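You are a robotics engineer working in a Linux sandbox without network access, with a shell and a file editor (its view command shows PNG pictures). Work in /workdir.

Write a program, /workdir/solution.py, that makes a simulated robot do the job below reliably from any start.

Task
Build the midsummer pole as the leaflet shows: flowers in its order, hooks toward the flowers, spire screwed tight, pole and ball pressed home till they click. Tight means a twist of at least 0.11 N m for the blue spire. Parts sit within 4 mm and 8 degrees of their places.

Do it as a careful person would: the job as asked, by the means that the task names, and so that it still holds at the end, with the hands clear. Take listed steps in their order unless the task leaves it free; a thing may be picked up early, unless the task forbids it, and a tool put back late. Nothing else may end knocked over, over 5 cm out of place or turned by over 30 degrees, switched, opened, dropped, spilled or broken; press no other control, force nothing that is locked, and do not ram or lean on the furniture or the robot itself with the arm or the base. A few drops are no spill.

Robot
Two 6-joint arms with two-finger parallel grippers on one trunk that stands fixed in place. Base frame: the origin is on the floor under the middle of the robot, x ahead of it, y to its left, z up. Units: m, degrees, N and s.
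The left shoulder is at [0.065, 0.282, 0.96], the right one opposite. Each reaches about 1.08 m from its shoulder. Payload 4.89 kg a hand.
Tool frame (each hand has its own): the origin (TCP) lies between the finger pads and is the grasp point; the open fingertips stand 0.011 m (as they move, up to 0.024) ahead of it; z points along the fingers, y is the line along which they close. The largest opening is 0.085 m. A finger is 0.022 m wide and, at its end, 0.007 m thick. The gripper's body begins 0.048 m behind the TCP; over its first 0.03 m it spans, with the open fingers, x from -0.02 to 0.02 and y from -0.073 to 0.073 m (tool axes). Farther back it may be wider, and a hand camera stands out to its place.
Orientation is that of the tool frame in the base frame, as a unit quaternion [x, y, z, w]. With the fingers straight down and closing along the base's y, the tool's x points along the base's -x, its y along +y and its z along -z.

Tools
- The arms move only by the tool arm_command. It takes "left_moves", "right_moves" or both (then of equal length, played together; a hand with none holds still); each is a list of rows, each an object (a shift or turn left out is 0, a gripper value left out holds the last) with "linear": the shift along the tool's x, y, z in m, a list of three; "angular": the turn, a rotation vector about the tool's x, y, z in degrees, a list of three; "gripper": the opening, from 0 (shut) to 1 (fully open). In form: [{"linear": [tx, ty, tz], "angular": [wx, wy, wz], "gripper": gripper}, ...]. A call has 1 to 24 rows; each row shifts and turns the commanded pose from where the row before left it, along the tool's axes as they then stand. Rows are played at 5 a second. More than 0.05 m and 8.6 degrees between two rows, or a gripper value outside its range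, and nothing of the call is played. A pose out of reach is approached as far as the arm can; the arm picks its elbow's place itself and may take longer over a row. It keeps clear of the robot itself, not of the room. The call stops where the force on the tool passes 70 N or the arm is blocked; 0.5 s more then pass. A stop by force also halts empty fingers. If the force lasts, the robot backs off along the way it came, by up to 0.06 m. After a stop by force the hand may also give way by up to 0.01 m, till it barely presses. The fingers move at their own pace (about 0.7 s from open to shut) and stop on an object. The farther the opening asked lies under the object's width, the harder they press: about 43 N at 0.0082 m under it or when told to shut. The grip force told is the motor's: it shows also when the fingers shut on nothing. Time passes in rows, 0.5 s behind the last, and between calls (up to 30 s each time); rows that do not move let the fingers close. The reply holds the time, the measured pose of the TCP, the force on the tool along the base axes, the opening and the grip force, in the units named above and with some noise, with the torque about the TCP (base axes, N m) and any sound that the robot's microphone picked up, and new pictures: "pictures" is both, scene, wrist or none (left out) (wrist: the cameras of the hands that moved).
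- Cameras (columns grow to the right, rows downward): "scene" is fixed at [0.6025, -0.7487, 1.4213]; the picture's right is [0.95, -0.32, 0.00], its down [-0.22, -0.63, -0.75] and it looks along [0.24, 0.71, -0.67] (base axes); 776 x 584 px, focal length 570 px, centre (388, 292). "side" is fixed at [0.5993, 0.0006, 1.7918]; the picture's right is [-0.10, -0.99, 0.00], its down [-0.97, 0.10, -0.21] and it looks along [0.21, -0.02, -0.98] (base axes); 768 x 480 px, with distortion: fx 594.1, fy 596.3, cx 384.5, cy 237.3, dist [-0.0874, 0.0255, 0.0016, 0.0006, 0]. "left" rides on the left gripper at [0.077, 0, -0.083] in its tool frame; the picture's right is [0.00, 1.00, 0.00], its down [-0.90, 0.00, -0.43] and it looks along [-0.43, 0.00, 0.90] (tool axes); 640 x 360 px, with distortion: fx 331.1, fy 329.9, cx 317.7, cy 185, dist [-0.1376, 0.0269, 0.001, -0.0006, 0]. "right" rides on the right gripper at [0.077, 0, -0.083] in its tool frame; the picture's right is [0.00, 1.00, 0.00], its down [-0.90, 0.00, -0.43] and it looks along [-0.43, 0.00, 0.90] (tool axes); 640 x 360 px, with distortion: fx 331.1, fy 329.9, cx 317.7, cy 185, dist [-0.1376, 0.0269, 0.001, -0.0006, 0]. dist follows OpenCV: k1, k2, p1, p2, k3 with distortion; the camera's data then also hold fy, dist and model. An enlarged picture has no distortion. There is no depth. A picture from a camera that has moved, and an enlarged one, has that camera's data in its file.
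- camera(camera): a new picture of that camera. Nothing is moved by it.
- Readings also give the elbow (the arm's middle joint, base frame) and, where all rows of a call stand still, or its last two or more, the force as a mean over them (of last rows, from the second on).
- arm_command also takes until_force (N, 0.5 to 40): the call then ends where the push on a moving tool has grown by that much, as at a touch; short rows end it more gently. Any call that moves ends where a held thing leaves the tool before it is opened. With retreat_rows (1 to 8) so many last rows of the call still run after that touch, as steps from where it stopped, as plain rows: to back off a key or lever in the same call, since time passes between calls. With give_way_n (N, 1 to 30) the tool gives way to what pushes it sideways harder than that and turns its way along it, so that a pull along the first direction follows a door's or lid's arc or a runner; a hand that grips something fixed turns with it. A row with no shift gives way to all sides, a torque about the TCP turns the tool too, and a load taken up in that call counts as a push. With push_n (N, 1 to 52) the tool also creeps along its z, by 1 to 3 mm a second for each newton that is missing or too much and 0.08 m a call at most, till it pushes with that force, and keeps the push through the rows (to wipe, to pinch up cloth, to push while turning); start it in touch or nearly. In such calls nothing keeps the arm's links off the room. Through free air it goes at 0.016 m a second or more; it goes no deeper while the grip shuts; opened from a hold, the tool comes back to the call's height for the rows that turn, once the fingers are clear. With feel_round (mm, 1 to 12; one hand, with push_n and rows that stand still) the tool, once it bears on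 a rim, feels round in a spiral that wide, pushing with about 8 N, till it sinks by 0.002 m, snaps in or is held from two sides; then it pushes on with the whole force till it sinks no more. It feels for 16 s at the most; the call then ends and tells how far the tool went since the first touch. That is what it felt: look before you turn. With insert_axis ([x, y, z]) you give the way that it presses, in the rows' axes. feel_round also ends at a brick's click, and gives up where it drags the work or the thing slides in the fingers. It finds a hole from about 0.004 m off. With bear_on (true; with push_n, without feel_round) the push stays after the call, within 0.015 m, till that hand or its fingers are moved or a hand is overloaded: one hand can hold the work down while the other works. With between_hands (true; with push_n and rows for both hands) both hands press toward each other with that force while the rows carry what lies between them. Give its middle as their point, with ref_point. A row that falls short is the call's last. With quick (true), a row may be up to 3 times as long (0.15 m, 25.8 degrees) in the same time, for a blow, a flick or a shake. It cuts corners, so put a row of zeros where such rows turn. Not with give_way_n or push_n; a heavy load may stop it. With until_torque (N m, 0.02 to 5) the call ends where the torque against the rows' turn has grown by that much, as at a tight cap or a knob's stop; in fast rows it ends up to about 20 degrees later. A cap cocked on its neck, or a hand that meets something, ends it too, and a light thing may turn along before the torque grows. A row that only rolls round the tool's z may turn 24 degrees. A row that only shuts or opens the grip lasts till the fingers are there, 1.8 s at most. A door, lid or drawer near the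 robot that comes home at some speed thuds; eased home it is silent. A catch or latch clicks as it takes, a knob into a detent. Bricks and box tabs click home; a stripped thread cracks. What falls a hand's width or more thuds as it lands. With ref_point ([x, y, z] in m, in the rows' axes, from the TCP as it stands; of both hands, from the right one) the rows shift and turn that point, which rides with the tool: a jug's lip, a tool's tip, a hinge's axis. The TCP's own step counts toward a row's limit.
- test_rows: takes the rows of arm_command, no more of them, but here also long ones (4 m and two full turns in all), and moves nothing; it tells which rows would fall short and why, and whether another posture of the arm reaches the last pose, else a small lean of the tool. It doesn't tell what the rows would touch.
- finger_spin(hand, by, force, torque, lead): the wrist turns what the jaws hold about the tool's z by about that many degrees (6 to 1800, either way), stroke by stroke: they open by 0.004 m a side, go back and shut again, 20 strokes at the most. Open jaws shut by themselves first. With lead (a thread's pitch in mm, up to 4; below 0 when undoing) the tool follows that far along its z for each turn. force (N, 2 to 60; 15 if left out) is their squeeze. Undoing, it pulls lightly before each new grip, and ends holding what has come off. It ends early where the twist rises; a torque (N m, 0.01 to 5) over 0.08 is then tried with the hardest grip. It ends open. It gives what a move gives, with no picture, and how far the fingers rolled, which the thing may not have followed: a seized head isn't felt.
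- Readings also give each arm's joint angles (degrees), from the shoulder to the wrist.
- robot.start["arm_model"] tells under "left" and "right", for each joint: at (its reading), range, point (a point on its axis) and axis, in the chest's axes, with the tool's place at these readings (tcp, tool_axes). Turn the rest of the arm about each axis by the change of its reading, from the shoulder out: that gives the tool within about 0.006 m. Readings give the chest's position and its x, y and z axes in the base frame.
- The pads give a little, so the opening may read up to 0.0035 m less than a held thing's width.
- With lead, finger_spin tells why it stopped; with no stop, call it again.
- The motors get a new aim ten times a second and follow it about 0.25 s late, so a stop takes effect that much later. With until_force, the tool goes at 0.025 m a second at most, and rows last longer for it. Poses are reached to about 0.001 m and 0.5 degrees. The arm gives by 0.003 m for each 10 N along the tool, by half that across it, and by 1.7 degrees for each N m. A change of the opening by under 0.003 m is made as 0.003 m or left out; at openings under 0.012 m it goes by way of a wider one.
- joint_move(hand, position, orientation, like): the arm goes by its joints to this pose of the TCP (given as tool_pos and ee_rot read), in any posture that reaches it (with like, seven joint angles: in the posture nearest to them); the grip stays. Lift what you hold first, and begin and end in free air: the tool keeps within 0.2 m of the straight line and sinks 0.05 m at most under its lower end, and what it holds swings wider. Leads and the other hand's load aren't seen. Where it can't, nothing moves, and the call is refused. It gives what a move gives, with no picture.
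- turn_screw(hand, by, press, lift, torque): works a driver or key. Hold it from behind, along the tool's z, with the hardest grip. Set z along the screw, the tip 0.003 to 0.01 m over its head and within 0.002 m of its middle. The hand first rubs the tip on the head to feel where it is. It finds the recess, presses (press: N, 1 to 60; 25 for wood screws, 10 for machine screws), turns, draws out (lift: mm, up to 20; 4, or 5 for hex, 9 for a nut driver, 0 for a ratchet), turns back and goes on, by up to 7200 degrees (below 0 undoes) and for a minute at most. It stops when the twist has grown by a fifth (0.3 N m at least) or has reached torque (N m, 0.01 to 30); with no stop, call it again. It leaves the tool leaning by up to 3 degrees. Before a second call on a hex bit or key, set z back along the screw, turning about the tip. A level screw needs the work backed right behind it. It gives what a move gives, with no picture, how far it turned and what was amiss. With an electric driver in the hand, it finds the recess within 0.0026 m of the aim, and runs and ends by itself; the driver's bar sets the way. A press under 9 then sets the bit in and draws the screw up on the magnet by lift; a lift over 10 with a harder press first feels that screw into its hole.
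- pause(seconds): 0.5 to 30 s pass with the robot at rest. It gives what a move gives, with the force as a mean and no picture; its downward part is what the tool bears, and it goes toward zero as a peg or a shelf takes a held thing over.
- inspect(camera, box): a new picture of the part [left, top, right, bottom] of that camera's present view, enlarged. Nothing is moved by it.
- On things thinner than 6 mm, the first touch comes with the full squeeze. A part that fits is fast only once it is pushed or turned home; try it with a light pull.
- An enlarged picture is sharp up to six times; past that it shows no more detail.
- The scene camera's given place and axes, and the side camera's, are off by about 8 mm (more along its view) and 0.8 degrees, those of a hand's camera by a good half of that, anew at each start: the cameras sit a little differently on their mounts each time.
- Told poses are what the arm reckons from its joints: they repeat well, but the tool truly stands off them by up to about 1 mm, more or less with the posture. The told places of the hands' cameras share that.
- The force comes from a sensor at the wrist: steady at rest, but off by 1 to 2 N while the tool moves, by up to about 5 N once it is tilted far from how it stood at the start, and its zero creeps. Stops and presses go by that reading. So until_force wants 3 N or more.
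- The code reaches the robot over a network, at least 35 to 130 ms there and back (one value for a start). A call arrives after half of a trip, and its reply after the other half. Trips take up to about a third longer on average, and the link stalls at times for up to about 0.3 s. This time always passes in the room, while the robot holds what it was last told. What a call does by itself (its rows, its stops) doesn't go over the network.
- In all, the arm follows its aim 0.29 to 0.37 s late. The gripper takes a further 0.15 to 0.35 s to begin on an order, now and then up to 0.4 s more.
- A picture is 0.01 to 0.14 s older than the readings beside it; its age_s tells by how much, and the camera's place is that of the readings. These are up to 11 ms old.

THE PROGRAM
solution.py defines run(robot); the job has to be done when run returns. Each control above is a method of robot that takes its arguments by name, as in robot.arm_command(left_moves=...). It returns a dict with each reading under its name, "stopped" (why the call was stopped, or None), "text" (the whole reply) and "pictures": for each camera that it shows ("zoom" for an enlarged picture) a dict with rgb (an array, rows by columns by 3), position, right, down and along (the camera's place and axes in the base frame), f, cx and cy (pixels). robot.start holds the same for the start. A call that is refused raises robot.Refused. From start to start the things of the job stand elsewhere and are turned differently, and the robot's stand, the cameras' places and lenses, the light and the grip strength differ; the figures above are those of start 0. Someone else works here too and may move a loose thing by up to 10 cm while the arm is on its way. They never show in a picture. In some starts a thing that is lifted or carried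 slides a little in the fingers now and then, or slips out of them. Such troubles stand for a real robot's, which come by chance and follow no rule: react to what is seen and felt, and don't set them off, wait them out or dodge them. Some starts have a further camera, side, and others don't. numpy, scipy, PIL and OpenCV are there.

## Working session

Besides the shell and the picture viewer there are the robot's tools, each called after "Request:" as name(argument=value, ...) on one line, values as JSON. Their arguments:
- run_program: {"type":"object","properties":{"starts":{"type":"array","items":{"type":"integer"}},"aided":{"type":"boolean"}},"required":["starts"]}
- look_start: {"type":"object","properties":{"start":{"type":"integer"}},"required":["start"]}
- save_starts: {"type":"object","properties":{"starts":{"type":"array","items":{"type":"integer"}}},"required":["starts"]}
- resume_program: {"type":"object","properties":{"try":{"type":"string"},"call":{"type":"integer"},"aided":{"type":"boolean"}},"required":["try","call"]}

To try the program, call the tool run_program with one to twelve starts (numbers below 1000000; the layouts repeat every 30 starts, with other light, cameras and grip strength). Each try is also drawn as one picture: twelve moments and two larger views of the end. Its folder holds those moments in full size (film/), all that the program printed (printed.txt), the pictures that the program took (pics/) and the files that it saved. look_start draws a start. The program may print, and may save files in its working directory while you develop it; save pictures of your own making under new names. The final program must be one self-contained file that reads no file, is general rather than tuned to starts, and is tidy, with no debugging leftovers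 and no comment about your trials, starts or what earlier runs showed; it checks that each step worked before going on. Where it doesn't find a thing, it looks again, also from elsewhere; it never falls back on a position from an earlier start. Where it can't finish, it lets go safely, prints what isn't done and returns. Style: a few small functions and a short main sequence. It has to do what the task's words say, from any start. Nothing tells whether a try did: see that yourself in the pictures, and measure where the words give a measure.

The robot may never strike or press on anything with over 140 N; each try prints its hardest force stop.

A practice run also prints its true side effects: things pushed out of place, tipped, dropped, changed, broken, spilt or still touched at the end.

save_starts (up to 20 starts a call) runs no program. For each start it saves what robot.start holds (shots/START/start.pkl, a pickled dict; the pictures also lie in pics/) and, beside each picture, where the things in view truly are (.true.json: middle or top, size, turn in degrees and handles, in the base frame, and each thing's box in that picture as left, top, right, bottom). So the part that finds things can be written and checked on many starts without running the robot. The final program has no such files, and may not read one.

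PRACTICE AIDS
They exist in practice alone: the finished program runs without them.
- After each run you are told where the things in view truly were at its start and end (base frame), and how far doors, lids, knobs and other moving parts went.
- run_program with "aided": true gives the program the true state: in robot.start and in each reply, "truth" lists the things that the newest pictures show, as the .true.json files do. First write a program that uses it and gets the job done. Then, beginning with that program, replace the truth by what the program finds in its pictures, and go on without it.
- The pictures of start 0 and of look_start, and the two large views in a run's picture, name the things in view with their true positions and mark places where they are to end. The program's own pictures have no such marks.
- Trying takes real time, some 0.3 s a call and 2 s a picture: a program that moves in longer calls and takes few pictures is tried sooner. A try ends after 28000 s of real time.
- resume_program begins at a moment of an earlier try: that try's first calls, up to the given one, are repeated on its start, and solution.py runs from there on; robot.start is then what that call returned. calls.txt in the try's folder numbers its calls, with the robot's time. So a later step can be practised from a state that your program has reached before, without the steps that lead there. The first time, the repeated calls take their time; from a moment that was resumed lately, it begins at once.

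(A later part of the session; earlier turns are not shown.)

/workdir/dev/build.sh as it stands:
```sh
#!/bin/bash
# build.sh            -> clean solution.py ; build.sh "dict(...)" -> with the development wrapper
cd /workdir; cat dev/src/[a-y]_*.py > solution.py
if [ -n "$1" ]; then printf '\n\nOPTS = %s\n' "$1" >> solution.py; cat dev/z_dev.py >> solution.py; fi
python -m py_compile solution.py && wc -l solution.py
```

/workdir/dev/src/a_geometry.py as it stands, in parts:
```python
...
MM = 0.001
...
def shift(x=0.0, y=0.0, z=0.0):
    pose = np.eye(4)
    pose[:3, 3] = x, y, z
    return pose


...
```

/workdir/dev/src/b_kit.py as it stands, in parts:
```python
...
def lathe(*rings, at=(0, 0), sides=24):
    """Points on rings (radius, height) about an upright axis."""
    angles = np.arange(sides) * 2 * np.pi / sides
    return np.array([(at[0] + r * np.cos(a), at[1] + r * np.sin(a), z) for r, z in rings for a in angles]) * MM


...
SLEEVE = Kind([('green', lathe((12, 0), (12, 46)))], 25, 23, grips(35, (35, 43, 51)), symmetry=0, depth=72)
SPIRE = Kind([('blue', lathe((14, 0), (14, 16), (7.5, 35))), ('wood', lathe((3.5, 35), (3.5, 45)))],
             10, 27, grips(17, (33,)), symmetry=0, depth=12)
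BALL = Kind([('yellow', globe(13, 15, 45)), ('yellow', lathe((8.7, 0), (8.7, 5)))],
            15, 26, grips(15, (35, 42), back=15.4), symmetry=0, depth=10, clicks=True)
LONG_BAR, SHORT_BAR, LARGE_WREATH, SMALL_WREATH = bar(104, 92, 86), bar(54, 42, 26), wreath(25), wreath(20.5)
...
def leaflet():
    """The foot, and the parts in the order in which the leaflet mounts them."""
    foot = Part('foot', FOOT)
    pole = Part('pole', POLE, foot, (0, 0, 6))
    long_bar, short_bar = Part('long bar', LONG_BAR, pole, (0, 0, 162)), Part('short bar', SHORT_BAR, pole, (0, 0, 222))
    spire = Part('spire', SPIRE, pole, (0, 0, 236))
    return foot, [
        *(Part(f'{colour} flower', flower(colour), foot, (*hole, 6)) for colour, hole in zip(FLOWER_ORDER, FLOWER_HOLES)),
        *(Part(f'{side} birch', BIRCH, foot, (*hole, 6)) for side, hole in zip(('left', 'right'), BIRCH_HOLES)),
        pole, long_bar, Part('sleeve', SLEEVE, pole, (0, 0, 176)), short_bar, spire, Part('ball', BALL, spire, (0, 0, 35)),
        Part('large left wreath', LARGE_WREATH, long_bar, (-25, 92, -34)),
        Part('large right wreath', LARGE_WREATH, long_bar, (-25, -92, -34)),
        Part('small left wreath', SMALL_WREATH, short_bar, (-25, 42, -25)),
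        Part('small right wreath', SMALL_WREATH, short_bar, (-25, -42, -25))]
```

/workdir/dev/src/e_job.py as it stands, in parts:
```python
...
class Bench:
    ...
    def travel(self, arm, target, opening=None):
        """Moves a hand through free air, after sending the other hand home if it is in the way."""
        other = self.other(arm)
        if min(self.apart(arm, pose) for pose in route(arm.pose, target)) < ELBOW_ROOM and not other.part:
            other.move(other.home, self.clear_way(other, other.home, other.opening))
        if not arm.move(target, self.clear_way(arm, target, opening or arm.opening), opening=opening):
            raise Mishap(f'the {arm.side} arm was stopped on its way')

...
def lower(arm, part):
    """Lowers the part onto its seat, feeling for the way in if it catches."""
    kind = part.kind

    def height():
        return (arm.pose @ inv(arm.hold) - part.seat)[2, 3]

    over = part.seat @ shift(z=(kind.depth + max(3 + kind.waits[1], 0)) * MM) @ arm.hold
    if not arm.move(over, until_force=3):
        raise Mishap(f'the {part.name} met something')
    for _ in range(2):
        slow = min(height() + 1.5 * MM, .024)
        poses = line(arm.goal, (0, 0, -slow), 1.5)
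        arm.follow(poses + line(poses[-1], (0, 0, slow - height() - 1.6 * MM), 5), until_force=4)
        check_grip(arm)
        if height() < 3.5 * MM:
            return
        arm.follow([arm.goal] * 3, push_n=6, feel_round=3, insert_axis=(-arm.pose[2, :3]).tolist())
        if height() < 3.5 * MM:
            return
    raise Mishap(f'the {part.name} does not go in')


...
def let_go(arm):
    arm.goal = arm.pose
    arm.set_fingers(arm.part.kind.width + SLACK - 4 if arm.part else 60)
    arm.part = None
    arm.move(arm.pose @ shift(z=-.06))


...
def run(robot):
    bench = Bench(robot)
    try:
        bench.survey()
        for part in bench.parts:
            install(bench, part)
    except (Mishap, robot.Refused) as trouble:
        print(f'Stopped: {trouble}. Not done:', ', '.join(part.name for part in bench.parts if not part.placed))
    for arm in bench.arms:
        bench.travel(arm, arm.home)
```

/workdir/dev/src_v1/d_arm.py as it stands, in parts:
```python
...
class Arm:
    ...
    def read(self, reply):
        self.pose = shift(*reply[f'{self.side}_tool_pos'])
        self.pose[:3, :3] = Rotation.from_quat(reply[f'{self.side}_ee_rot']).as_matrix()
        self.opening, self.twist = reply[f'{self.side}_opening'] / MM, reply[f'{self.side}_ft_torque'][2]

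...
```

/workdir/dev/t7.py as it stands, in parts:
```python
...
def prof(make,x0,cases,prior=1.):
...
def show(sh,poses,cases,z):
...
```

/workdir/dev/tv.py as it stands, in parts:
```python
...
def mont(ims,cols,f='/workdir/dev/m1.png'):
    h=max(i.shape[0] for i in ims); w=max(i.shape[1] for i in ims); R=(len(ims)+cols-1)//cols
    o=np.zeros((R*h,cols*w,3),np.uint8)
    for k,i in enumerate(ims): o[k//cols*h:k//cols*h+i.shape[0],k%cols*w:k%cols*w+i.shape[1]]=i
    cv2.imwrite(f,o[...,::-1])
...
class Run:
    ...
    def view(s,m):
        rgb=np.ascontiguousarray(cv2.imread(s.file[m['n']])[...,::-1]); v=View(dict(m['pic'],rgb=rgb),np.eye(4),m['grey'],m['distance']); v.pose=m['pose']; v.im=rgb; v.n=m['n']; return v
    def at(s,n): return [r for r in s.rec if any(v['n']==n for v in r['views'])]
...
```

```bash
cd /workdir/runs; cat 022_start1/out.txt | cut -c1-260 | grep -v "fit green \[[0-9]*\] "
```

```text
== sleeve after call 118 t=0
   plan right 0/35 > 10/35 cpu 0.3
  119 t=231.7 r travel<pick n=24 p=[ 729.4 -370.5  843. ] F=[-0.3  0.  -0.4] Tz=0.03 o=36.7
  120 t=232.8 r travel<pick n=2 p=[ 728.4 -371.7  836.4] F=[-0.5 -0.3 -0.3] Tz=0.07 o=36.7
    rest [121] [-0.2  0.4 -0. ] [-0. -0.  0.] 0.81 [82]
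   plan right 0/35 > 10/35 cpu 0.2
  122 t=234.6 r pick<install n=3 p=[ 729.7 -372.4  835.3] F=[-0.7 -0.2 -0.2] Tz=0.06 o=36.7
  123 t=237.9 r pick<install n=3 p=[ 763.3 -371.8  786.2] F=[-0.5 -0.5 -0.2] Tz=0.08 o=36.7
  124 t=239.7 r set_fingers<pick n=1 p=[ 763.3 -371.8  786.2] F=[-0.6 -0.3 -0.2] Tz=0.06 o=24.0
  125 t=241.1 r pick<install n=3 p=[ 763.4 -371.9  821.2] F=[-0.3 -0.2 -0.5] Tz=0.04 o=24.0
  126 t=244.5 l travel<align n=13 p=[ 579.6  360.4 1060.5] F=[ 0.5 -0.7 -0.4] Tz=0.05 o=35.5
  127 t=248.3 r travel<align n=15 p=[ 878.5  -49.8 1051.3] F=[-0.3 -0.6 -0.7] Tz=0.07 o=24.0
  128 t=251.9 l travel<watch n=14 p=[ 855.3  140.3 1123.3] F=[-0.1 -0.6 -2.3] Tz=0.05 o=35.5
    fit green [129, 130] [ 0.1 -0.1 -0. ] [-0.   0.   1.2] 0.71 [162 113]
    fit green [129, 130] [ 0.5 -0.1  0.3] [ 0.2 -0.1 -0. ] 0.71 [69 52]
    fit green [129, 130] [ 0.5 -0.1  0.3] [ 0.2 -0.  -0. ] 0.70 [69 54]
   measure vs seat [-1.2  0.3 83.2] [ 0.2 -0.4 -1. ]
  131 t=253.7 r lower<install n=3 p=[ 880.   -50.2 1043.4] F=[-0.7 -0.4 -0.7] Tz=0.05 o=24.0
  132 t=259.3 r lower<install n=24 p=[879.4 -50.3 981.5] F=[-0.4 -0.3 -0.5] Tz=0.05 o=24.0
  133 t=260.6 r lower<install n=3 p=[879.3 -50.3 968.2] F=[-0.3 -0.2  1.4] Tz=0.03 o=24.0
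  134 t=262.0 r set_fingers<let_go n=1 p=[879.1 -50.5 966.9] F=[-0.6 -0.4 -0.4] Tz=0.05 o=32.9
  135 t=263.6 r let_go<install n=4 p=[ 845.1  -57.8 1016.3] F=[-0.4 -0.2 -1.3] Tz=0.04 o=32.9
    fit green [136, 137] [ 0.6  0.  -0. ] [ 0.  -0.  -0.3] 0.60 [194 119]
    fit green [136, 137] [-0.8 -0.2 -0.3] [-0.2 -0.1 -0. ] 0.57 [49 57]
    fit green [136, 137] [-0.8 -0.2 -0.3] [-0.2 -0.1 -0. ] 0.55 [47 56]
   measure vs seat [-1.4 -0.2 -0.3] [-0.2 -0.1  0.3]
== short bar after call 137 t=263.6
   plan right 95/45^ > 85/45^ cpu 0.0
  138 t=269.7 r travel<pick n=24 p=[ 854.1 -373.6  832.5] F=[-0.6  0.1 -3.5] Tz=-0.1 o=35.5
  139 t=271.1 r travel<pick n=3 p=[ 853.7 -378.5  808. ] F=[-0.7 -0.2 -2.9] Tz=-0.12 o=35.5
    rest [140] [-0.2  1.  -0. ] [-0.  -0.  -0.1] 0.89 [221]
   plan right 95/45^ > 85/45^ cpu 0.0
  141 t=272.7 r pick<install n=3 p=[ 853.5 -378.3  807. ] F=[-0.7 -0.2 -3.3] Tz=-0.12 o=35.5
  142 t=276.1 r pick<install n=3 p=[ 849.9 -335.8  765.7] F=[-0.5 -0.4 -3.7] Tz=-0.12 o=35.5
  143 t=277.4 r set_fingers<pick n=1 p=[ 849.9 -335.8  765.7] F=[-0.6 -0.6 -3.5] Tz=-0.12 o=22.1
  144 t=278.8 r pick<install n=3 p=[ 850.3 -336.   800.4] F=[-0.7  0.  -4.6] Tz=-0.14 o=22.1
  145 t=282.3 r travel<align n=13 p=[ 850.1  -76.4 1028.9] F=[-0.7 -0.5 -3.9] Tz=-0.12 o=22.1
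  146 t=285.4 l travel<watch n=12 p=[ 715.4   32.6 1124.8] F=[ 1.1  0.2 -1.2] Tz=-0.02 o=35.5
    fit green [147, 148] [0.2 0.1 0. ] [-0.   0.   0.1] 0.60 [ 52 191]
    fit green [147, 148] [ 0.5 -0.4 -0.2] [-0.6  0.3 -0. ] 0.77 [169 162]
    fit green [147, 148] [ 0.5 -0.4 -0.2] [-0.6  0.3 -0. ] 0.77 [170 163]
   measure vs seat [-36.    2.7  35.3] [-0.8  0.2 -0.1]
  149 t=288.4 r lower<install n=3 p=[ 886.5  -79.3 1021.9] F=[-1.1 -0.4 -3.5] Tz=-0.15 o=22.1
  150 t=292.3 r lower<install n=18 p=[ 886.3  -79.8 1003. ] F=[-1.4  0.2 -4.1] Tz=-0.11 o=22.1 stopped in row 17 (right hand): the force on the tool changed by as much as was asked
  151 t=295.5 r lower<install n=3 p=[885.7 -80.2 992.7] F=[-0.5  0.5 -2.3] Tz=-0.12 o=22.1 the right tool went since the first touch: [-0.0004, 0.0, -0.0097] stopped in row 3 (right hand): it sank and bears again, or is held from two sides
  152 t=296.9 r set_fingers<let_go n=1 p=[885.7 -80.2 992.7] F=[-0.8 -0.4 -3.7] Tz=-0.12 o=31.7
  153 t=298.3 r let_go<install n=3 p=[ 882.5 -124.  1034.4] F=[-0.8  0.  -3.9] Tz=-0.15 o=31.7
    fit green [154, 155] [0.  0.1 0. ] [-0.   0.  -0.1] 0.52 [ 40 200]
    fit green [154, 155] [-0.3  0.2  0.2] [-0.1  0.5 -0. ] 0.73 [161 176]
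    fit green [154, 155] [-0.3  0.2  0.2] [-0.1  0.5 -0. ] 0.73 [161 177]
   measure vs seat [-0.3  0.2  0.2] [-0.1  0.5  0. ]
== spire after call 155 t=298.3
   plan right 15/33 > 70/33 cpu 0.1
  156 t=302.4 l travel<pick n=14 p=[ 579.9  360.7 1059.9] F=[ 1.  -0.5 -0.4] Tz=0.04 o=35.5
  157 t=308.1 r travel<pick n=24 p=[611.1 -83.2 848.6] F=[-0.7 -0.2 -0.2] Tz=0.02 o=40.8
  158 t=309.9 r travel<pick n=5 p=[633.8 -81.  818.3] F=[-1.1 -0.3 -0.9] Tz=0.03 o=40.8
    rest [159] [ 0.2  1.  -0. ] [-0. -0. -0.] 0.88 [81]
   plan right 15/33 > 70/33 cpu 0.1
  160 t=311.5 r pick<install n=3 p=[634.4 -79.5 819.3] F=[-0.7 -0.6 -1.1] Tz=0.05 o=40.8
  161 t=314.9 r pick<install n=4 p=[664.9 -70.5 768. ] F=[-0.8 -0.3 -0.7] Tz=0.03 o=40.8
  162 t=316.5 r set_fingers<pick n=1 p=[664.8 -70.5 767.9] F=[-0.8 -0.2 -0.8] Tz=0.02 o=27.6
  163 t=317.9 r pick<install n=3 p=[665.1 -70.7 803.4] F=[-0.7 -0.1 -1.4] Tz=0.0 o=27.6
  164 t=321.3 r travel<align n=13 p=[ 886.2  -57.8 1032.7] F=[-0.5 -0.1 -2.3] Tz=-0.07 o=27.6
  165 t=324.7 l travel<watch n=13 p=[ 720.5   44.8 1122.8] F=[ 1.5 -0.1 -1.5] Tz=-0.02 o=35.5
    fit green [166, 167] [ 0.5 -0.8 -0. ] [ 0.   0.  -0.1] 0.76 [160 263]
    fit blue [166, 167] [1.1 0.1 1.7] [ 0.1 -0.6 -0. ] 0.61 [59 52]
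    fit blue [166, 167] [ 1.2 -0.   1.7] [-0.  -0.6 -0. ] 0.62 [61 51]
   measure vs seat [ 0.4 -1.2 23.7] [ 0.1 -0.9 -0.2]
  168 t=326.5 r lower<install n=3 p=[ 886.8  -56.4 1024.9] F=[-0.6 -0.4 -2.4] Tz=-0.07 o=27.6
  169 t=329.2 r lower<install n=13 p=[ 885.8  -56.3 1012.7] F=[-2.   0.4 -1.9] Tz=-0.09 o=27.6 stopped in row 11 (right hand): the force on the tool changed by as much as was asked
  170 t=336.5 r lower<install n=3 p=[ 886.4  -55.9 1012.7] F=[-1.8 -2.5 -2.6] Tz=-0.05 o=27.6 the right tool went since the first touch: [0.0009, 0.0003, 0.0002] stopped in row 3 (right hand): it sank and bears again, or is held from two sides
  171 t=337.8 r lower<install n=5 p=[ 886.5  -55.9 1012.6] F=[-1.8 -1.7 -2.4] Tz=-0.09 o=27.6 stopped in row 3 (right hand): the force on the tool changed by as much as was asked
  172 t=347.8 r lower<install n=3 p=[ 886.7  -55.9 1012.7] F=[ 0.  -2.8 -3.7] Tz=-0.08 o=27.6 the right tool went since the first touch: [0.0006, -0.0002, 0.0002] stopped in row 3 (right hand): it sank and bears again, or is held from two sides
! mishap: the spire does not go in
!! MISHAP the spire does not go in
  173 t=351.1 l travel<run n=13 p=[ 580.2  360.3 1059.8] F=[ 1.1 -0.6 -0.8] Tz=0.03 o=35.5
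  174 t=354.1 r travel<run n=16 p=[ 634.6 -306.  1052.3] F=[-0.4  0.1 -1.2] Tz=-0.04 o=0.0 heard: thud stopped in row 12 (right hand): the held thing left the tool
! mishap: the right arm was stopped on its way
Traceback (most recent call last):
  File "solution.py", line 1031, in run
    try: _run(_Proxy(robot))
         ~~~~^^^^^^^^^^^^^^^
  File "solution.py", line 903, in run
    bench.travel(arm, arm.home)
    ~~~~~~~~~~~~^^^^^^^^^^^^^^^
  File "solution.py", line 633, in travel
    raise Mishap(f'the {arm.side} arm was stopped on its way')
<run_path>.Mishap: the right arm was stopped on its way

END t=354.1 real=276
```

```bash
cd /workdir/dev; export OMP_NUM_THREADS=1; cat > t8.py <<'EOF'
exec(open('/workdir/dev/t7.py').read())
R=Run('022_start1')
def case(n,fr): r=[x for x in R.at(n)][-1]; return (r['pose'],[R.view(m) for m in r['views']],fr)
cs=[case(159,(3,3,0,0,0,0)),case(166,(3,3,0,1,1,0))]; r=R.at(166)[-1]; cs[1]=(shift(*cs[1][0][:2,3],r['guess'][2,3]),)+cs[1][1:]
mk=lambda x:[('blue',lathe((x[0],0),(x[1],x[2]),(x[3],x[4]),(x[5],x[6]))),('wood',lathe((x[7],35),(x[7],x[8]),(2.5,x[8]+1.2)))]
sh,P=prof(mk,[13,14,2,14,16,7.5,35,3.5,44],cs); ims=show(SPIRE.shape,P,cs,.02)+show(sh,P,cs,.02)
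mont([i[60:420] for i in ims],6)
EOF
python t8.py
```

```text
[11.41 13.58  0.96 13.61 16.23  7.13 36.25  3.41 46.74]
```

View /workdir/dev/m1.png

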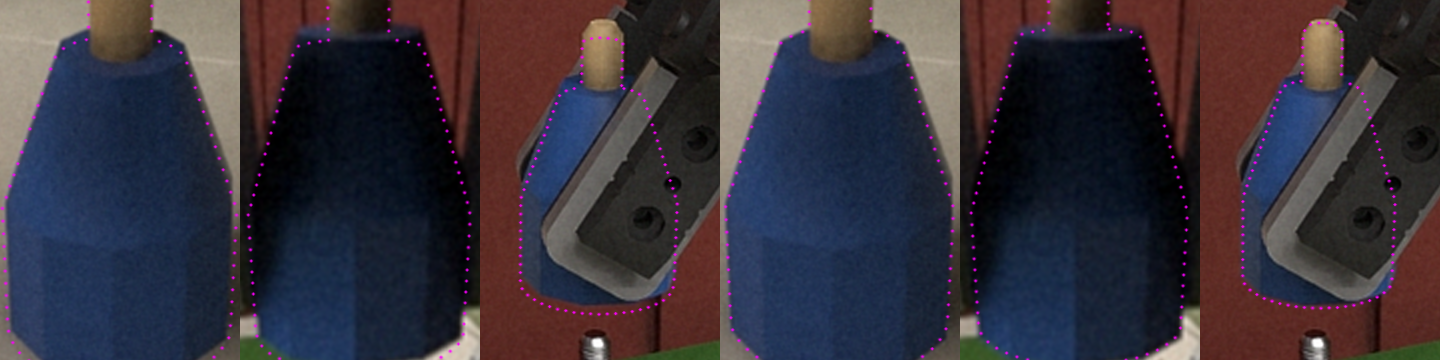

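```bash
cd /workdir/dev; python - <<'EOF'
p='src/b_kit.py'; s=open(p).read()
s=s.replace("[('blue', lathe((14, 0), (14, 16), (7.5, 35))), ('wood', lathe((3.5, 35), (3.5, 45)))]","[('blue', lathe((13, 0), (13.6, 1), (13.6, 16), (7.1, 36))), ('wood', lathe((3.5, 36), (3.5, 46), (2.3, 48)))]")
s=s.replace("spire, (0, 0, 35))","spire, (0, 0, 36))").replace("symmetry=0, depth=10, clicks=True","symmetry=0, depth=12, clicks=True")
open(p,'w').write(s)
p='src/e_job.py'; s=open(p).read()
s=s.replace("height() < 3.5 * MM","height() < 5.5 * MM")
s=s.replace("""    for arm in bench.arms:
        bench.travel(arm, arm.home)""","""    for arm in bench.arms:
        if arm.part:
            let_go(arm)
        bench.travel(arm, arm.home)""")
open(p,'w').write(s)
EOF
cd ..; dev/build.sh "dict(skip=('blue f','yellow','pink','red','purple','right birch'), go_on=1, state='/workdir/runs/022_start1/state155.pkl', call=155)"; cp runs/021_start1/start.pkl runs/022_start1/ ; head -3 runs/022_start1/calls.txt; tail -2 runs/022_start1/calls.txt
```

```text
1037 solution.py
1 3.0 s arm_command
2 3.1 s inspect
3 6.0 s arm_command
173 351.1 s arm_command
174 354.1 s arm_command
```

Request:
resume_program(try="022_start1", call=155)

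```text
start 1: the program ran to its end; ended at 346 s after 16 calls; force stops 0; side effects: none; picture: runs/023_start1/film.png
truly, at the start (base frame, m): pole foot middle [0.868, -0.047, 0.752], turned -96.0 degrees; long crossbar middle [0.674, -0.311, 0.747], turned -91.0 degrees; large wreath middle [0.69, 0.354, 0.771], turned -94.0 degrees; large wreath middle [0.685, 0.282, 0.771], turned -94.0 degrees; short crossbar middle [0.832, -0.307, 0.747], turned -85.0 degrees; small wreath middle [0.681, 0.21, 0.766], turned -94.0 degrees; small wreath middle [0.676, 0.138, 0.766], turned -94.0 degrees; pole sleeve middle [0.771, -0.372, 0.763], turned -89.0 degrees; white flower middle [0.918, 0.17, 0.775], turned -71.0 degrees; blue flower middle [0.945, 0.272, 0.775], turned -71.0 degrees; yellow flower middle [0.861, 0.335, 0.775], turned -71.0 degrees; pink flower middle [0.964, 0.217, 0.775], turned -71.0 degrees; red flower middle [0.899, 0.225, 0.775], turned -71.0 degrees; purple flower middle [0.88, 0.28, 0.775], turned -71.0 degrees; orange flower middle [0.926, 0.326, 0.775], turned -71.0 degrees; little birch middle [0.94, -0.253, 0.796], turned -76.0 degrees
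truly, at the end (base frame, m): pole foot middle [0.868, -0.047, 0.752], turned -96.0 degrees; long crossbar middle [0.873, -0.047, 0.915], turned -96.0 degrees; large wreath middle [0.69, 0.354, 0.771], turned -94.0 degrees; large wreath middle [0.685, 0.282, 0.771], turned -94.0 degrees; short crossbar middle [0.832, -0.307, 0.747], turned -85.0 degrees; small wreath middle [0.681, 0.21, 0.766], turned -94.0 degrees; small wreath middle [0.676, 0.138, 0.766], turned -94.0 degrees; pole sleeve middle [0.888, -0.048, 0.945], turned -61.0 degrees; white flower middle [0.834, 0.068, 0.775], turned -96.0 degrees; blue flower middle [0.945, 0.272, 0.775], turned -71.0 degrees; yellow flower middle [0.861, 0.335, 0.775], turned -71.0 degrees; pink flower middle [0.964, 0.217, 0.775], turned -71.0 degrees; red flower middle [0.899, 0.225, 0.775], turned -71.0 degrees; purple flower middle [0.88, 0.28, 0.775], turned -71.0 degrees; orange flower middle [0.812, -0.153, 0.775], turned -100.0 degrees; little birch middle [0.94, -0.253, 0.796], turned -76.0 degrees
Stopped: the pole is not where it was. Not done: blue flower, yellow flower, pink flower, red flower, purple flower, right birch, spire, ball, large left wreath, large right wreath, small left wreath, small right wreath
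```

```bash
cd /workdir/runs; cat 023_start1/out.txt | cut -c1-220; sed -n '116,121p;153,158p' 023_start1/calls.txt; echo; sed -n '116,121p;153,158p' 022_start1/calls.txt; wc -l 02[123]_start1/calls.txt
```

```text
== spire after call 155 t=0
   plan right 15/33 > 70/33 cpu 0.2
  156 t=313.1 l travel<pick n=13 p=[ 579.9  359.9 1060.9] F=[ 1.1 -0.3 -0.2] Tz=0.02 o=35.5
  157 t=318.8 r travel<pick n=24 p=[612.8 -82.6 854. ] F=[-0.4 -0.5 -0.6] Tz=0.05 o=40.8
  158 t=320.4 r travel<pick n=4 p=[634.4 -80.5 818.9] F=[-0.8 -0.5 -1. ] Tz=0.04 o=40.8
    rest [159] [-0.5  1.1  0. ] [ 0.  0. -0.] 0.87 [83]
   plan right 15/33 > 70/33 cpu 0.1
  160 t=322.1 r pick<install n=3 p=[633.1 -79.5 818.6] F=[-0.3  0.1 -1. ] Tz=0.0 o=40.8
  161 t=325.4 r pick<install n=3 p=[664.6 -70.5 769.6] F=[-1.1 -0.3 -0.7] Tz=0.03 o=40.8
  162 t=327.0 r set_fingers<pick n=1 p=[664.6 -70.5 769.5] F=[-1.1 -0.3 -0.8] Tz=0.02 o=27.6
  163 t=328.4 r pick<install n=3 p=[664.4 -70.5 804.3] F=[-0.2 -0.2 -1.6] Tz=0.02 o=27.6
  164 t=331.8 r travel<align n=13 p=[ 887.3  -55.4 1032.5] F=[-0.7 -0.2 -2. ] Tz=-0.09 o=27.6
  165 t=335.2 l travel<watch n=13 p=[ 722.8   46.3 1123.1] F=[ 0.5 -0.3 -1.7] Tz=0.03 o=35.5
    fit green [166, 167] [0.  1.6 0. ] [-0.  -0.  -1.2] 0.22 [56 66]
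! mishap: the pole is not where it was
!! MISHAP the pole is not where it was
  168 t=338.9 l travel<run n=13 p=[ 580.7  360.1 1058.7] F=[ 1.3 -0.4 -0.7] Tz=0.03 o=35.5
  169 t=340.3 r set_fingers<let_go n=1 p=[ 887.3  -55.5 1032.5] F=[-0.6 -0.3 -2.3] Tz=-0.07 o=36.7 heard: thud
  170 t=341.9 r let_go<run n=4 p=[ 876.1  -85.9 1083.3] F=[-0.6  0.3 -2.7] Tz=-0.1 o=36.7
  171 t=345.6 r travel<run n=15 p=[ 579.2 -359.9 1058.8] F=[ 0.   0.5 -0.5] Tz=-0.03 o=36.7
END t=345.6 real=68
116 225.2 s arm_command
117 225.3 s inspect
118 225.7 s inspect
119 231.7 s arm_command
120 232.8 s arm_command
121 233.0 s inspect
153 309.1 s arm_command
154 309.2 s inspect
155 309.4 s inspect
156 313.1 s arm_command
157 318.8 s arm_command
158 320.4 s arm_command

116 225.2 s arm_command
117 225.3 s inspect
118 225.7 s inspect
119 231.7 s arm_command
120 232.8 s arm_command
121 233.0 s inspect
153 298.3 s arm_command
154 298.4 s inspect
155 298.6 s inspect
156 302.4 s arm_command
157 308.1 s arm_command
158 309.9 s arm_command
  151 021_start1/calls.txt
  174 022_start1/calls.txt
  171 023_start1/calls.txt
  496 total
```

View /workdir/runs/023_start1/film.png

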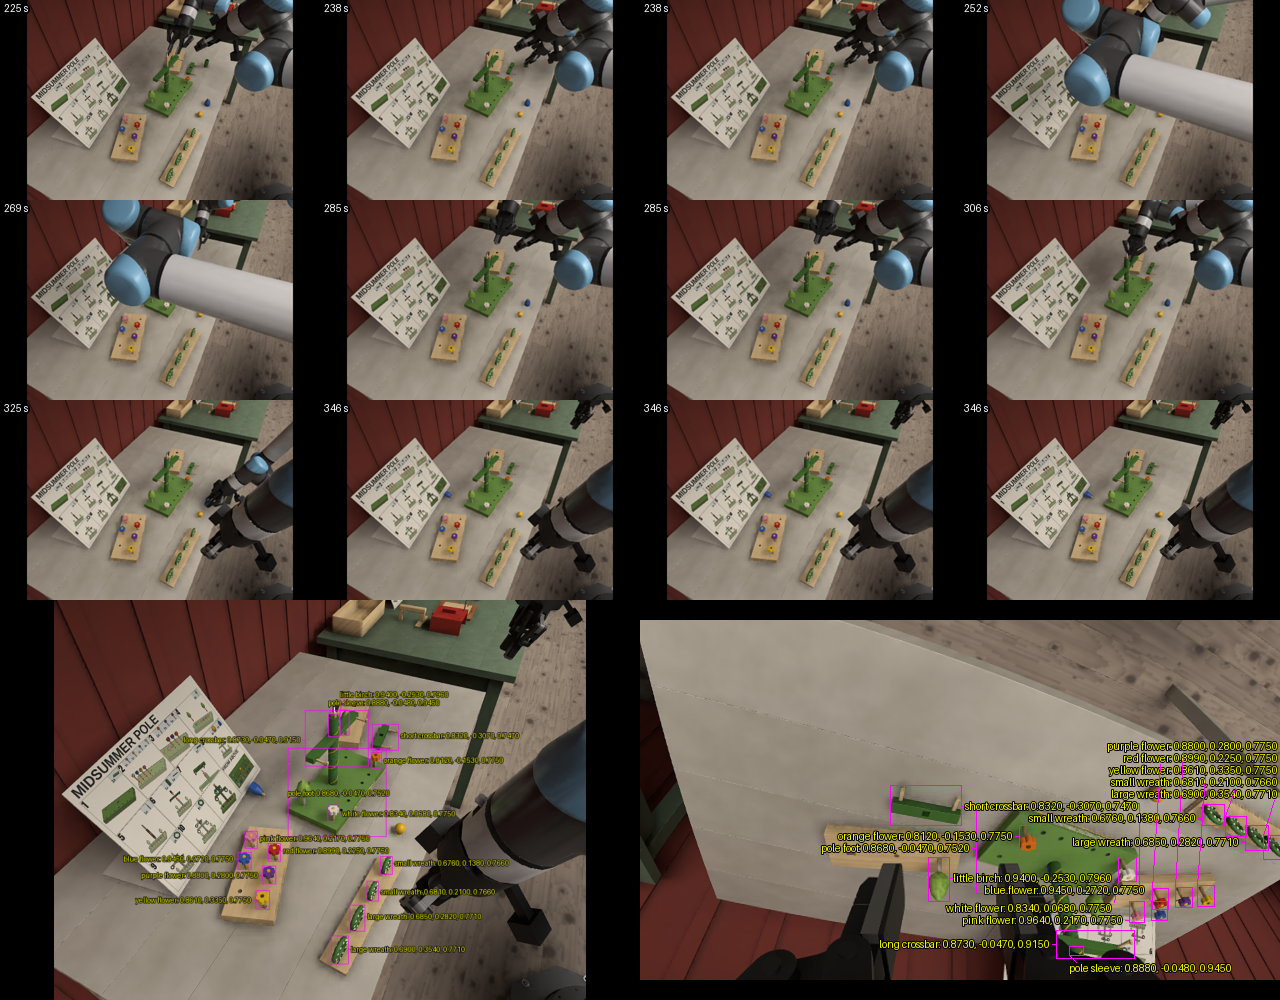

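```bash
cd /workdir; dev/build.sh "dict(skip=('flower','birch'), go_on=1)"
```

```text
1037 solution.py
```

Request:
run_program(starts=[3,4,5,6])

```text
start 3: the program ran to its end; ended at 601 s after 311 calls; force stops 0; side effects: mp wreath large1 on the floor; picture: runs/024_start3/film.png
truly, at the start (base frame, m): pole foot middle [0.848, -0.052, 0.752], turned -85.0 degrees; long crossbar middle [0.728, -0.366, 0.747], turned -92.0 degrees; large wreath middle [0.767, 0.378, 0.771], turned -96.0 degrees; large wreath middle [0.759, 0.306, 0.771], turned -96.0 degrees; short crossbar middle [0.826, -0.315, 0.747], turned -80.0 degrees; small wreath middle [0.75, 0.235, 0.766], turned -96.0 degrees; small wreath middle [0.742, 0.163, 0.766], turned -96.0 degrees; pole sleeve middle [0.905, -0.303, 0.763], turned -55.0 degrees; white flower middle [0.881, 0.159, 0.775], turned -80.0 degrees; blue flower middle [0.923, 0.255, 0.775], turned -80.0 degrees; yellow flower middle [0.851, 0.33, 0.775], turned -80.0 degrees; pink flower middle [0.933, 0.198, 0.775], turned -80.0 degrees; red flower middle [0.871, 0.216, 0.775], turned -80.0 degrees; purple flower middle [0.861, 0.273, 0.775], turned -80.0 degrees; orange flower middle [0.913, 0.312, 0.775], turned -80.0 degrees; little birch middle [1.02, -0.155, 0.796], turned -80.0 degrees
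truly, at the end (base frame, m): pole foot middle [0.848, -0.053, 0.752], turned -86.0 degrees; long crossbar middle [0.853, -0.053, 0.915], turned -83.0 degrees; large wreath middle [0.834, 0.038, 0.898], turned -93.0 degrees; large wreath middle [0.26, -0.185, 0.005], turned -154.0 degrees; short crossbar middle [0.853, -0.053, 0.975], turned -83.0 degrees; small wreath middle [0.848, -0.096, 0.963], turned -82.0 degrees; small wreath middle [0.837, -0.013, 0.963], turned -82.0 degrees; pole sleeve middle [0.868, -0.052, 0.945], turned -46.0 degrees; white flower middle [0.881, 0.159, 0.775], turned -80.0 degrees; blue flower middle [0.923, 0.255, 0.775], turned -80.0 degrees; yellow flower middle [0.851, 0.33, 0.775], turned -80.0 degrees; pink flower middle [0.933, 0.198, 0.775], turned -80.0 degrees; red flower middle [0.871, 0.216, 0.775], turned -80.0 degrees; purple flower middle [0.861, 0.273, 0.775], turned -80.0 degrees; orange flower middle [0.913, 0.312, 0.775], turned -80.0 degrees; little birch middle [1.02, -0.155, 0.796], turned -80.0 degrees

start 4: the program ran to its end; ended at 526 s after 245 calls; force stops 0; side effects: none; picture: runs/024_start4/film.png
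truly, at the start (base frame, m): pole foot middle [0.858, -0.048, 0.752], turned -92.0 degrees; long crossbar middle [0.712, -0.299, 0.747], turned -92.0 degrees; large wreath middle [0.782, 0.374, 0.771], turned -94.0 degrees; large wreath middle [0.777, 0.302, 0.771], turned -94.0 degrees; short crossbar middle [0.796, -0.309, 0.747], turned -95.0 degrees; small wreath middle [0.773, 0.23, 0.766], turned -94.0 degrees; small wreath middle [0.768, 0.158, 0.766], turned -94.0 degrees; pole sleeve middle [0.81, -0.436, 0.763], turned -72.0 degrees; white flower middle [0.928, 0.164, 0.775], turned -96.0 degrees; blue flower middle [0.994, 0.245, 0.775], turned -96.0 degrees; yellow flower middle [0.945, 0.337, 0.775], turned -96.0 degrees; pink flower middle [0.988, 0.187, 0.775], turned -96.0 degrees; red flower middle [0.933, 0.222, 0.775], turned -96.0 degrees; purple flower middle [0.939, 0.279, 0.775], turned -96.0 degrees; orange flower middle [1.0, 0.302, 0.775], turned -96.0 degrees; little birch middle [0.914, -0.298, 0.796], turned -84.0 degrees
truly, at the end (base frame, m): pole foot middle [0.859, -0.05, 0.752], turned -94.0 degrees; long crossbar middle [0.864, -0.05, 0.915], turned -95.0 degrees; large wreath middle [0.861, 0.042, 0.898], turned -93.0 degrees; large wreath middle [0.845, -0.14, 0.898], turned -95.0 degrees; short crossbar middle [0.863, -0.051, 0.975], turned -93.0 degrees; small wreath middle [0.849, -0.092, 0.963], turned -93.0 degrees; small wreath middle [0.855, -0.008, 0.964], turned -97.0 degrees; pole sleeve middle [0.879, -0.051, 0.945], turned -45.0 degrees; white flower middle [0.928, 0.164, 0.775], turned -96.0 degrees; blue flower middle [0.994, 0.245, 0.775], turned -96.0 degrees; yellow flower middle [0.945, 0.337, 0.775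], turned -96.0 degrees; pink flower middle [0.988, 0.187, 0.775], turned -96.0 degrees; red flower middle [0.933, 0.222, 0.775], turned -96.0 degrees; purple flower middle [0.939, 0.279, 0.775], turned -96.0 degrees; orange flower middle [1.0, 0.302, 0.775], turned -96.0 degrees; little birch middle [0.914, -0.298, 0.796], turned -84.0 degrees

start 5: the program ran to its end; ended at 146 s after 61 calls; force stops 0; side effects: none; picture: runs/024_start5/film.png
truly, at the start (base frame, m): pole foot middle [0.888, -0.05, 0.752], turned -101.0 degrees; long crossbar middle [0.7, -0.314, 0.747], turned -86.0 degrees; large wreath middle [0.744, 0.35, 0.771], turned -100.0 degrees; large wreath middle [0.732, 0.279, 0.771], turned -100.0 degrees; short crossbar middle [0.789, -0.297, 0.747], turned -93.0 degrees; small wreath middle [0.72, 0.208, 0.766], turned -100.0 degrees; small wreath middle [0.708, 0.137, 0.766], turned -100.0 degrees; pole sleeve middle [0.879, -0.451, 0.763], turned -114.0 degrees; white flower middle [0.87, 0.186, 0.775], turned -88.0 degrees; blue flower middle [0.924, 0.275, 0.775], turned -88.0 degrees; yellow flower middle [0.862, 0.36, 0.775], turned -88.0 degrees; pink flower middle [0.926, 0.217, 0.775], turned -88.0 degrees; red flower middle [0.867, 0.244, 0.775], turned -88.0 degrees; purple flower middle [0.864, 0.302, 0.775], turned -88.0 degrees; orange flower middle [0.921, 0.333, 0.775], turned -88.0 degrees; little birch middle [0.969, -0.261, 0.796], turned -70.0 degrees
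truly, at the end (base frame, m): pole foot middle [0.888, -0.05, 0.752], turned -101.0 degrees; long crossbar middle [0.7, -0.314, 0.747], turned -86.0 degrees; large wreath middle [0.744, 0.35, 0.771], turned -100.0 degrees; large wreath middle [0.732, 0.279, 0.771], turned -100.0 degrees; short crossbar middle [0.789, -0.297, 0.747], turned -93.0 degrees; small wreath middle [0.72, 0.208, 0.766], turned -100.0 degrees; small wreath middle [0.708, 0.137, 0.766], turned -100.0 degrees; pole sleeve middle [0.879, -0.451, 0.763], turned -114.0 degrees; white flower middle [0.87, 0.186, 0.775], turned -88.0 degrees; blue flower middle [0.924, 0.275, 0.775], turned -88.0 degrees; yellow flower middle [0.862, 0.36, 0.775], turned -88.0 degrees; pink flower middle [0.926, 0.217, 0.775], turned -88.0 degrees; red flower middle [0.867, 0.244, 0.775], turned -88.0 degrees; purple flower middle [0.864, 0.302, 0.775], turned -88.0 degrees; orange flower middle [0.921, 0.333, 0.775], turned -88.0 degrees; little birch middle [0.969, -0.261, 0.796], turned -70.0 degrees
Stopped: the pole does not go in. Not done: white flower, blue flower, yellow flower, pink flower, red flower, purple flower, orange flower, left birch, right birch, pole, long bar, sleeve, short bar, spire, ball, large left wreath, large right wreath, small left wreath, small right wreath

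start 6: the program ran to its end; ended at 94 s after 45 calls; force stops 0; side effects: none; picture: runs/024_start6/film.png
truly, at the start (base frame, m): pole foot middle [0.845, -0.072, 0.752], turned -89.0 degrees; long crossbar middle [0.698, -0.339, 0.747], turned -81.0 degrees; large wreath middle [0.667, 0.341, 0.771], turned -77.0 degrees; large wreath middle [0.683, 0.271, 0.771], turned -77.0 degrees; short crossbar middle [0.858, -0.311, 0.747], turned -85.0 degrees; small wreath middle [0.699, 0.201, 0.766], turned -77.0 degrees; small wreath middle [0.714, 0.13, 0.766], turned -77.0 degrees; pole sleeve middle [0.797, -0.435, 0.763], turned -111.0 degrees; white flower middle [0.852, 0.157, 0.775], turned -88.0 degrees; blue flower middle [0.906, 0.247, 0.775], turned -88.0 degrees; yellow flower middle [0.845, 0.331, 0.775], turned -88.0 degrees; pink flower middle [0.909, 0.189, 0.775], turned -88.0 degrees; red flower middle [0.849, 0.215, 0.775], turned -88.0 degrees; purple flower middle [0.847, 0.273, 0.775], turned -88.0 degrees; orange flower middle [0.904, 0.305, 0.775], turned -88.0 degrees; little birch middle [0.952, -0.302, 0.796], turned -87.0 degrees
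truly, at the end (base frame, m): pole foot middle [0.845, -0.072, 0.752], turned -89.0 degrees; long crossbar middle [0.698, -0.339, 0.747], turned -81.0 degrees; large wreath middle [0.667, 0.341, 0.771], turned -77.0 degrees; large wreath middle [0.683, 0.271, 0.771], turned -77.0 degrees; short crossbar middle [0.858, -0.311, 0.747], turned -85.0 degrees; small wreath middle [0.699, 0.201, 0.766], turned -77.0 degrees; small wreath middle [0.714, 0.13, 0.766], turned -77.0 degrees; pole sleeve middle [0.797, -0.435, 0.763], turned -111.0 degrees; white flower middle [0.852, 0.157, 0.775], turned -88.0 degrees; blue flower middle [0.906, 0.247, 0.775], turned -88.0 degrees; yellow flower middle [0.845, 0.331, 0.775], turned -88.0 degrees; pink flower middle [0.909, 0.189, 0.775], turned -88.0 degrees; red flower middle [0.849, 0.215, 0.775], turned -88.0 degrees; purple flower middle [0.847, 0.273, 0.775], turned -88.0 degrees; orange flower middle [0.904, 0.305, 0.775], turned -88.0 degrees; little birch middle [0.952, -0.302, 0.796], turned -87.0 degrees
Stopped: the pole met something. Not done: white flower, blue flower, yellow flower, pink flower, red flower, purple flower, orange flower, left birch, right birch, pole, long bar, sleeve, short bar, spire, ball, large left wreath, large right wreath, small left wreath, small right wreath
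```

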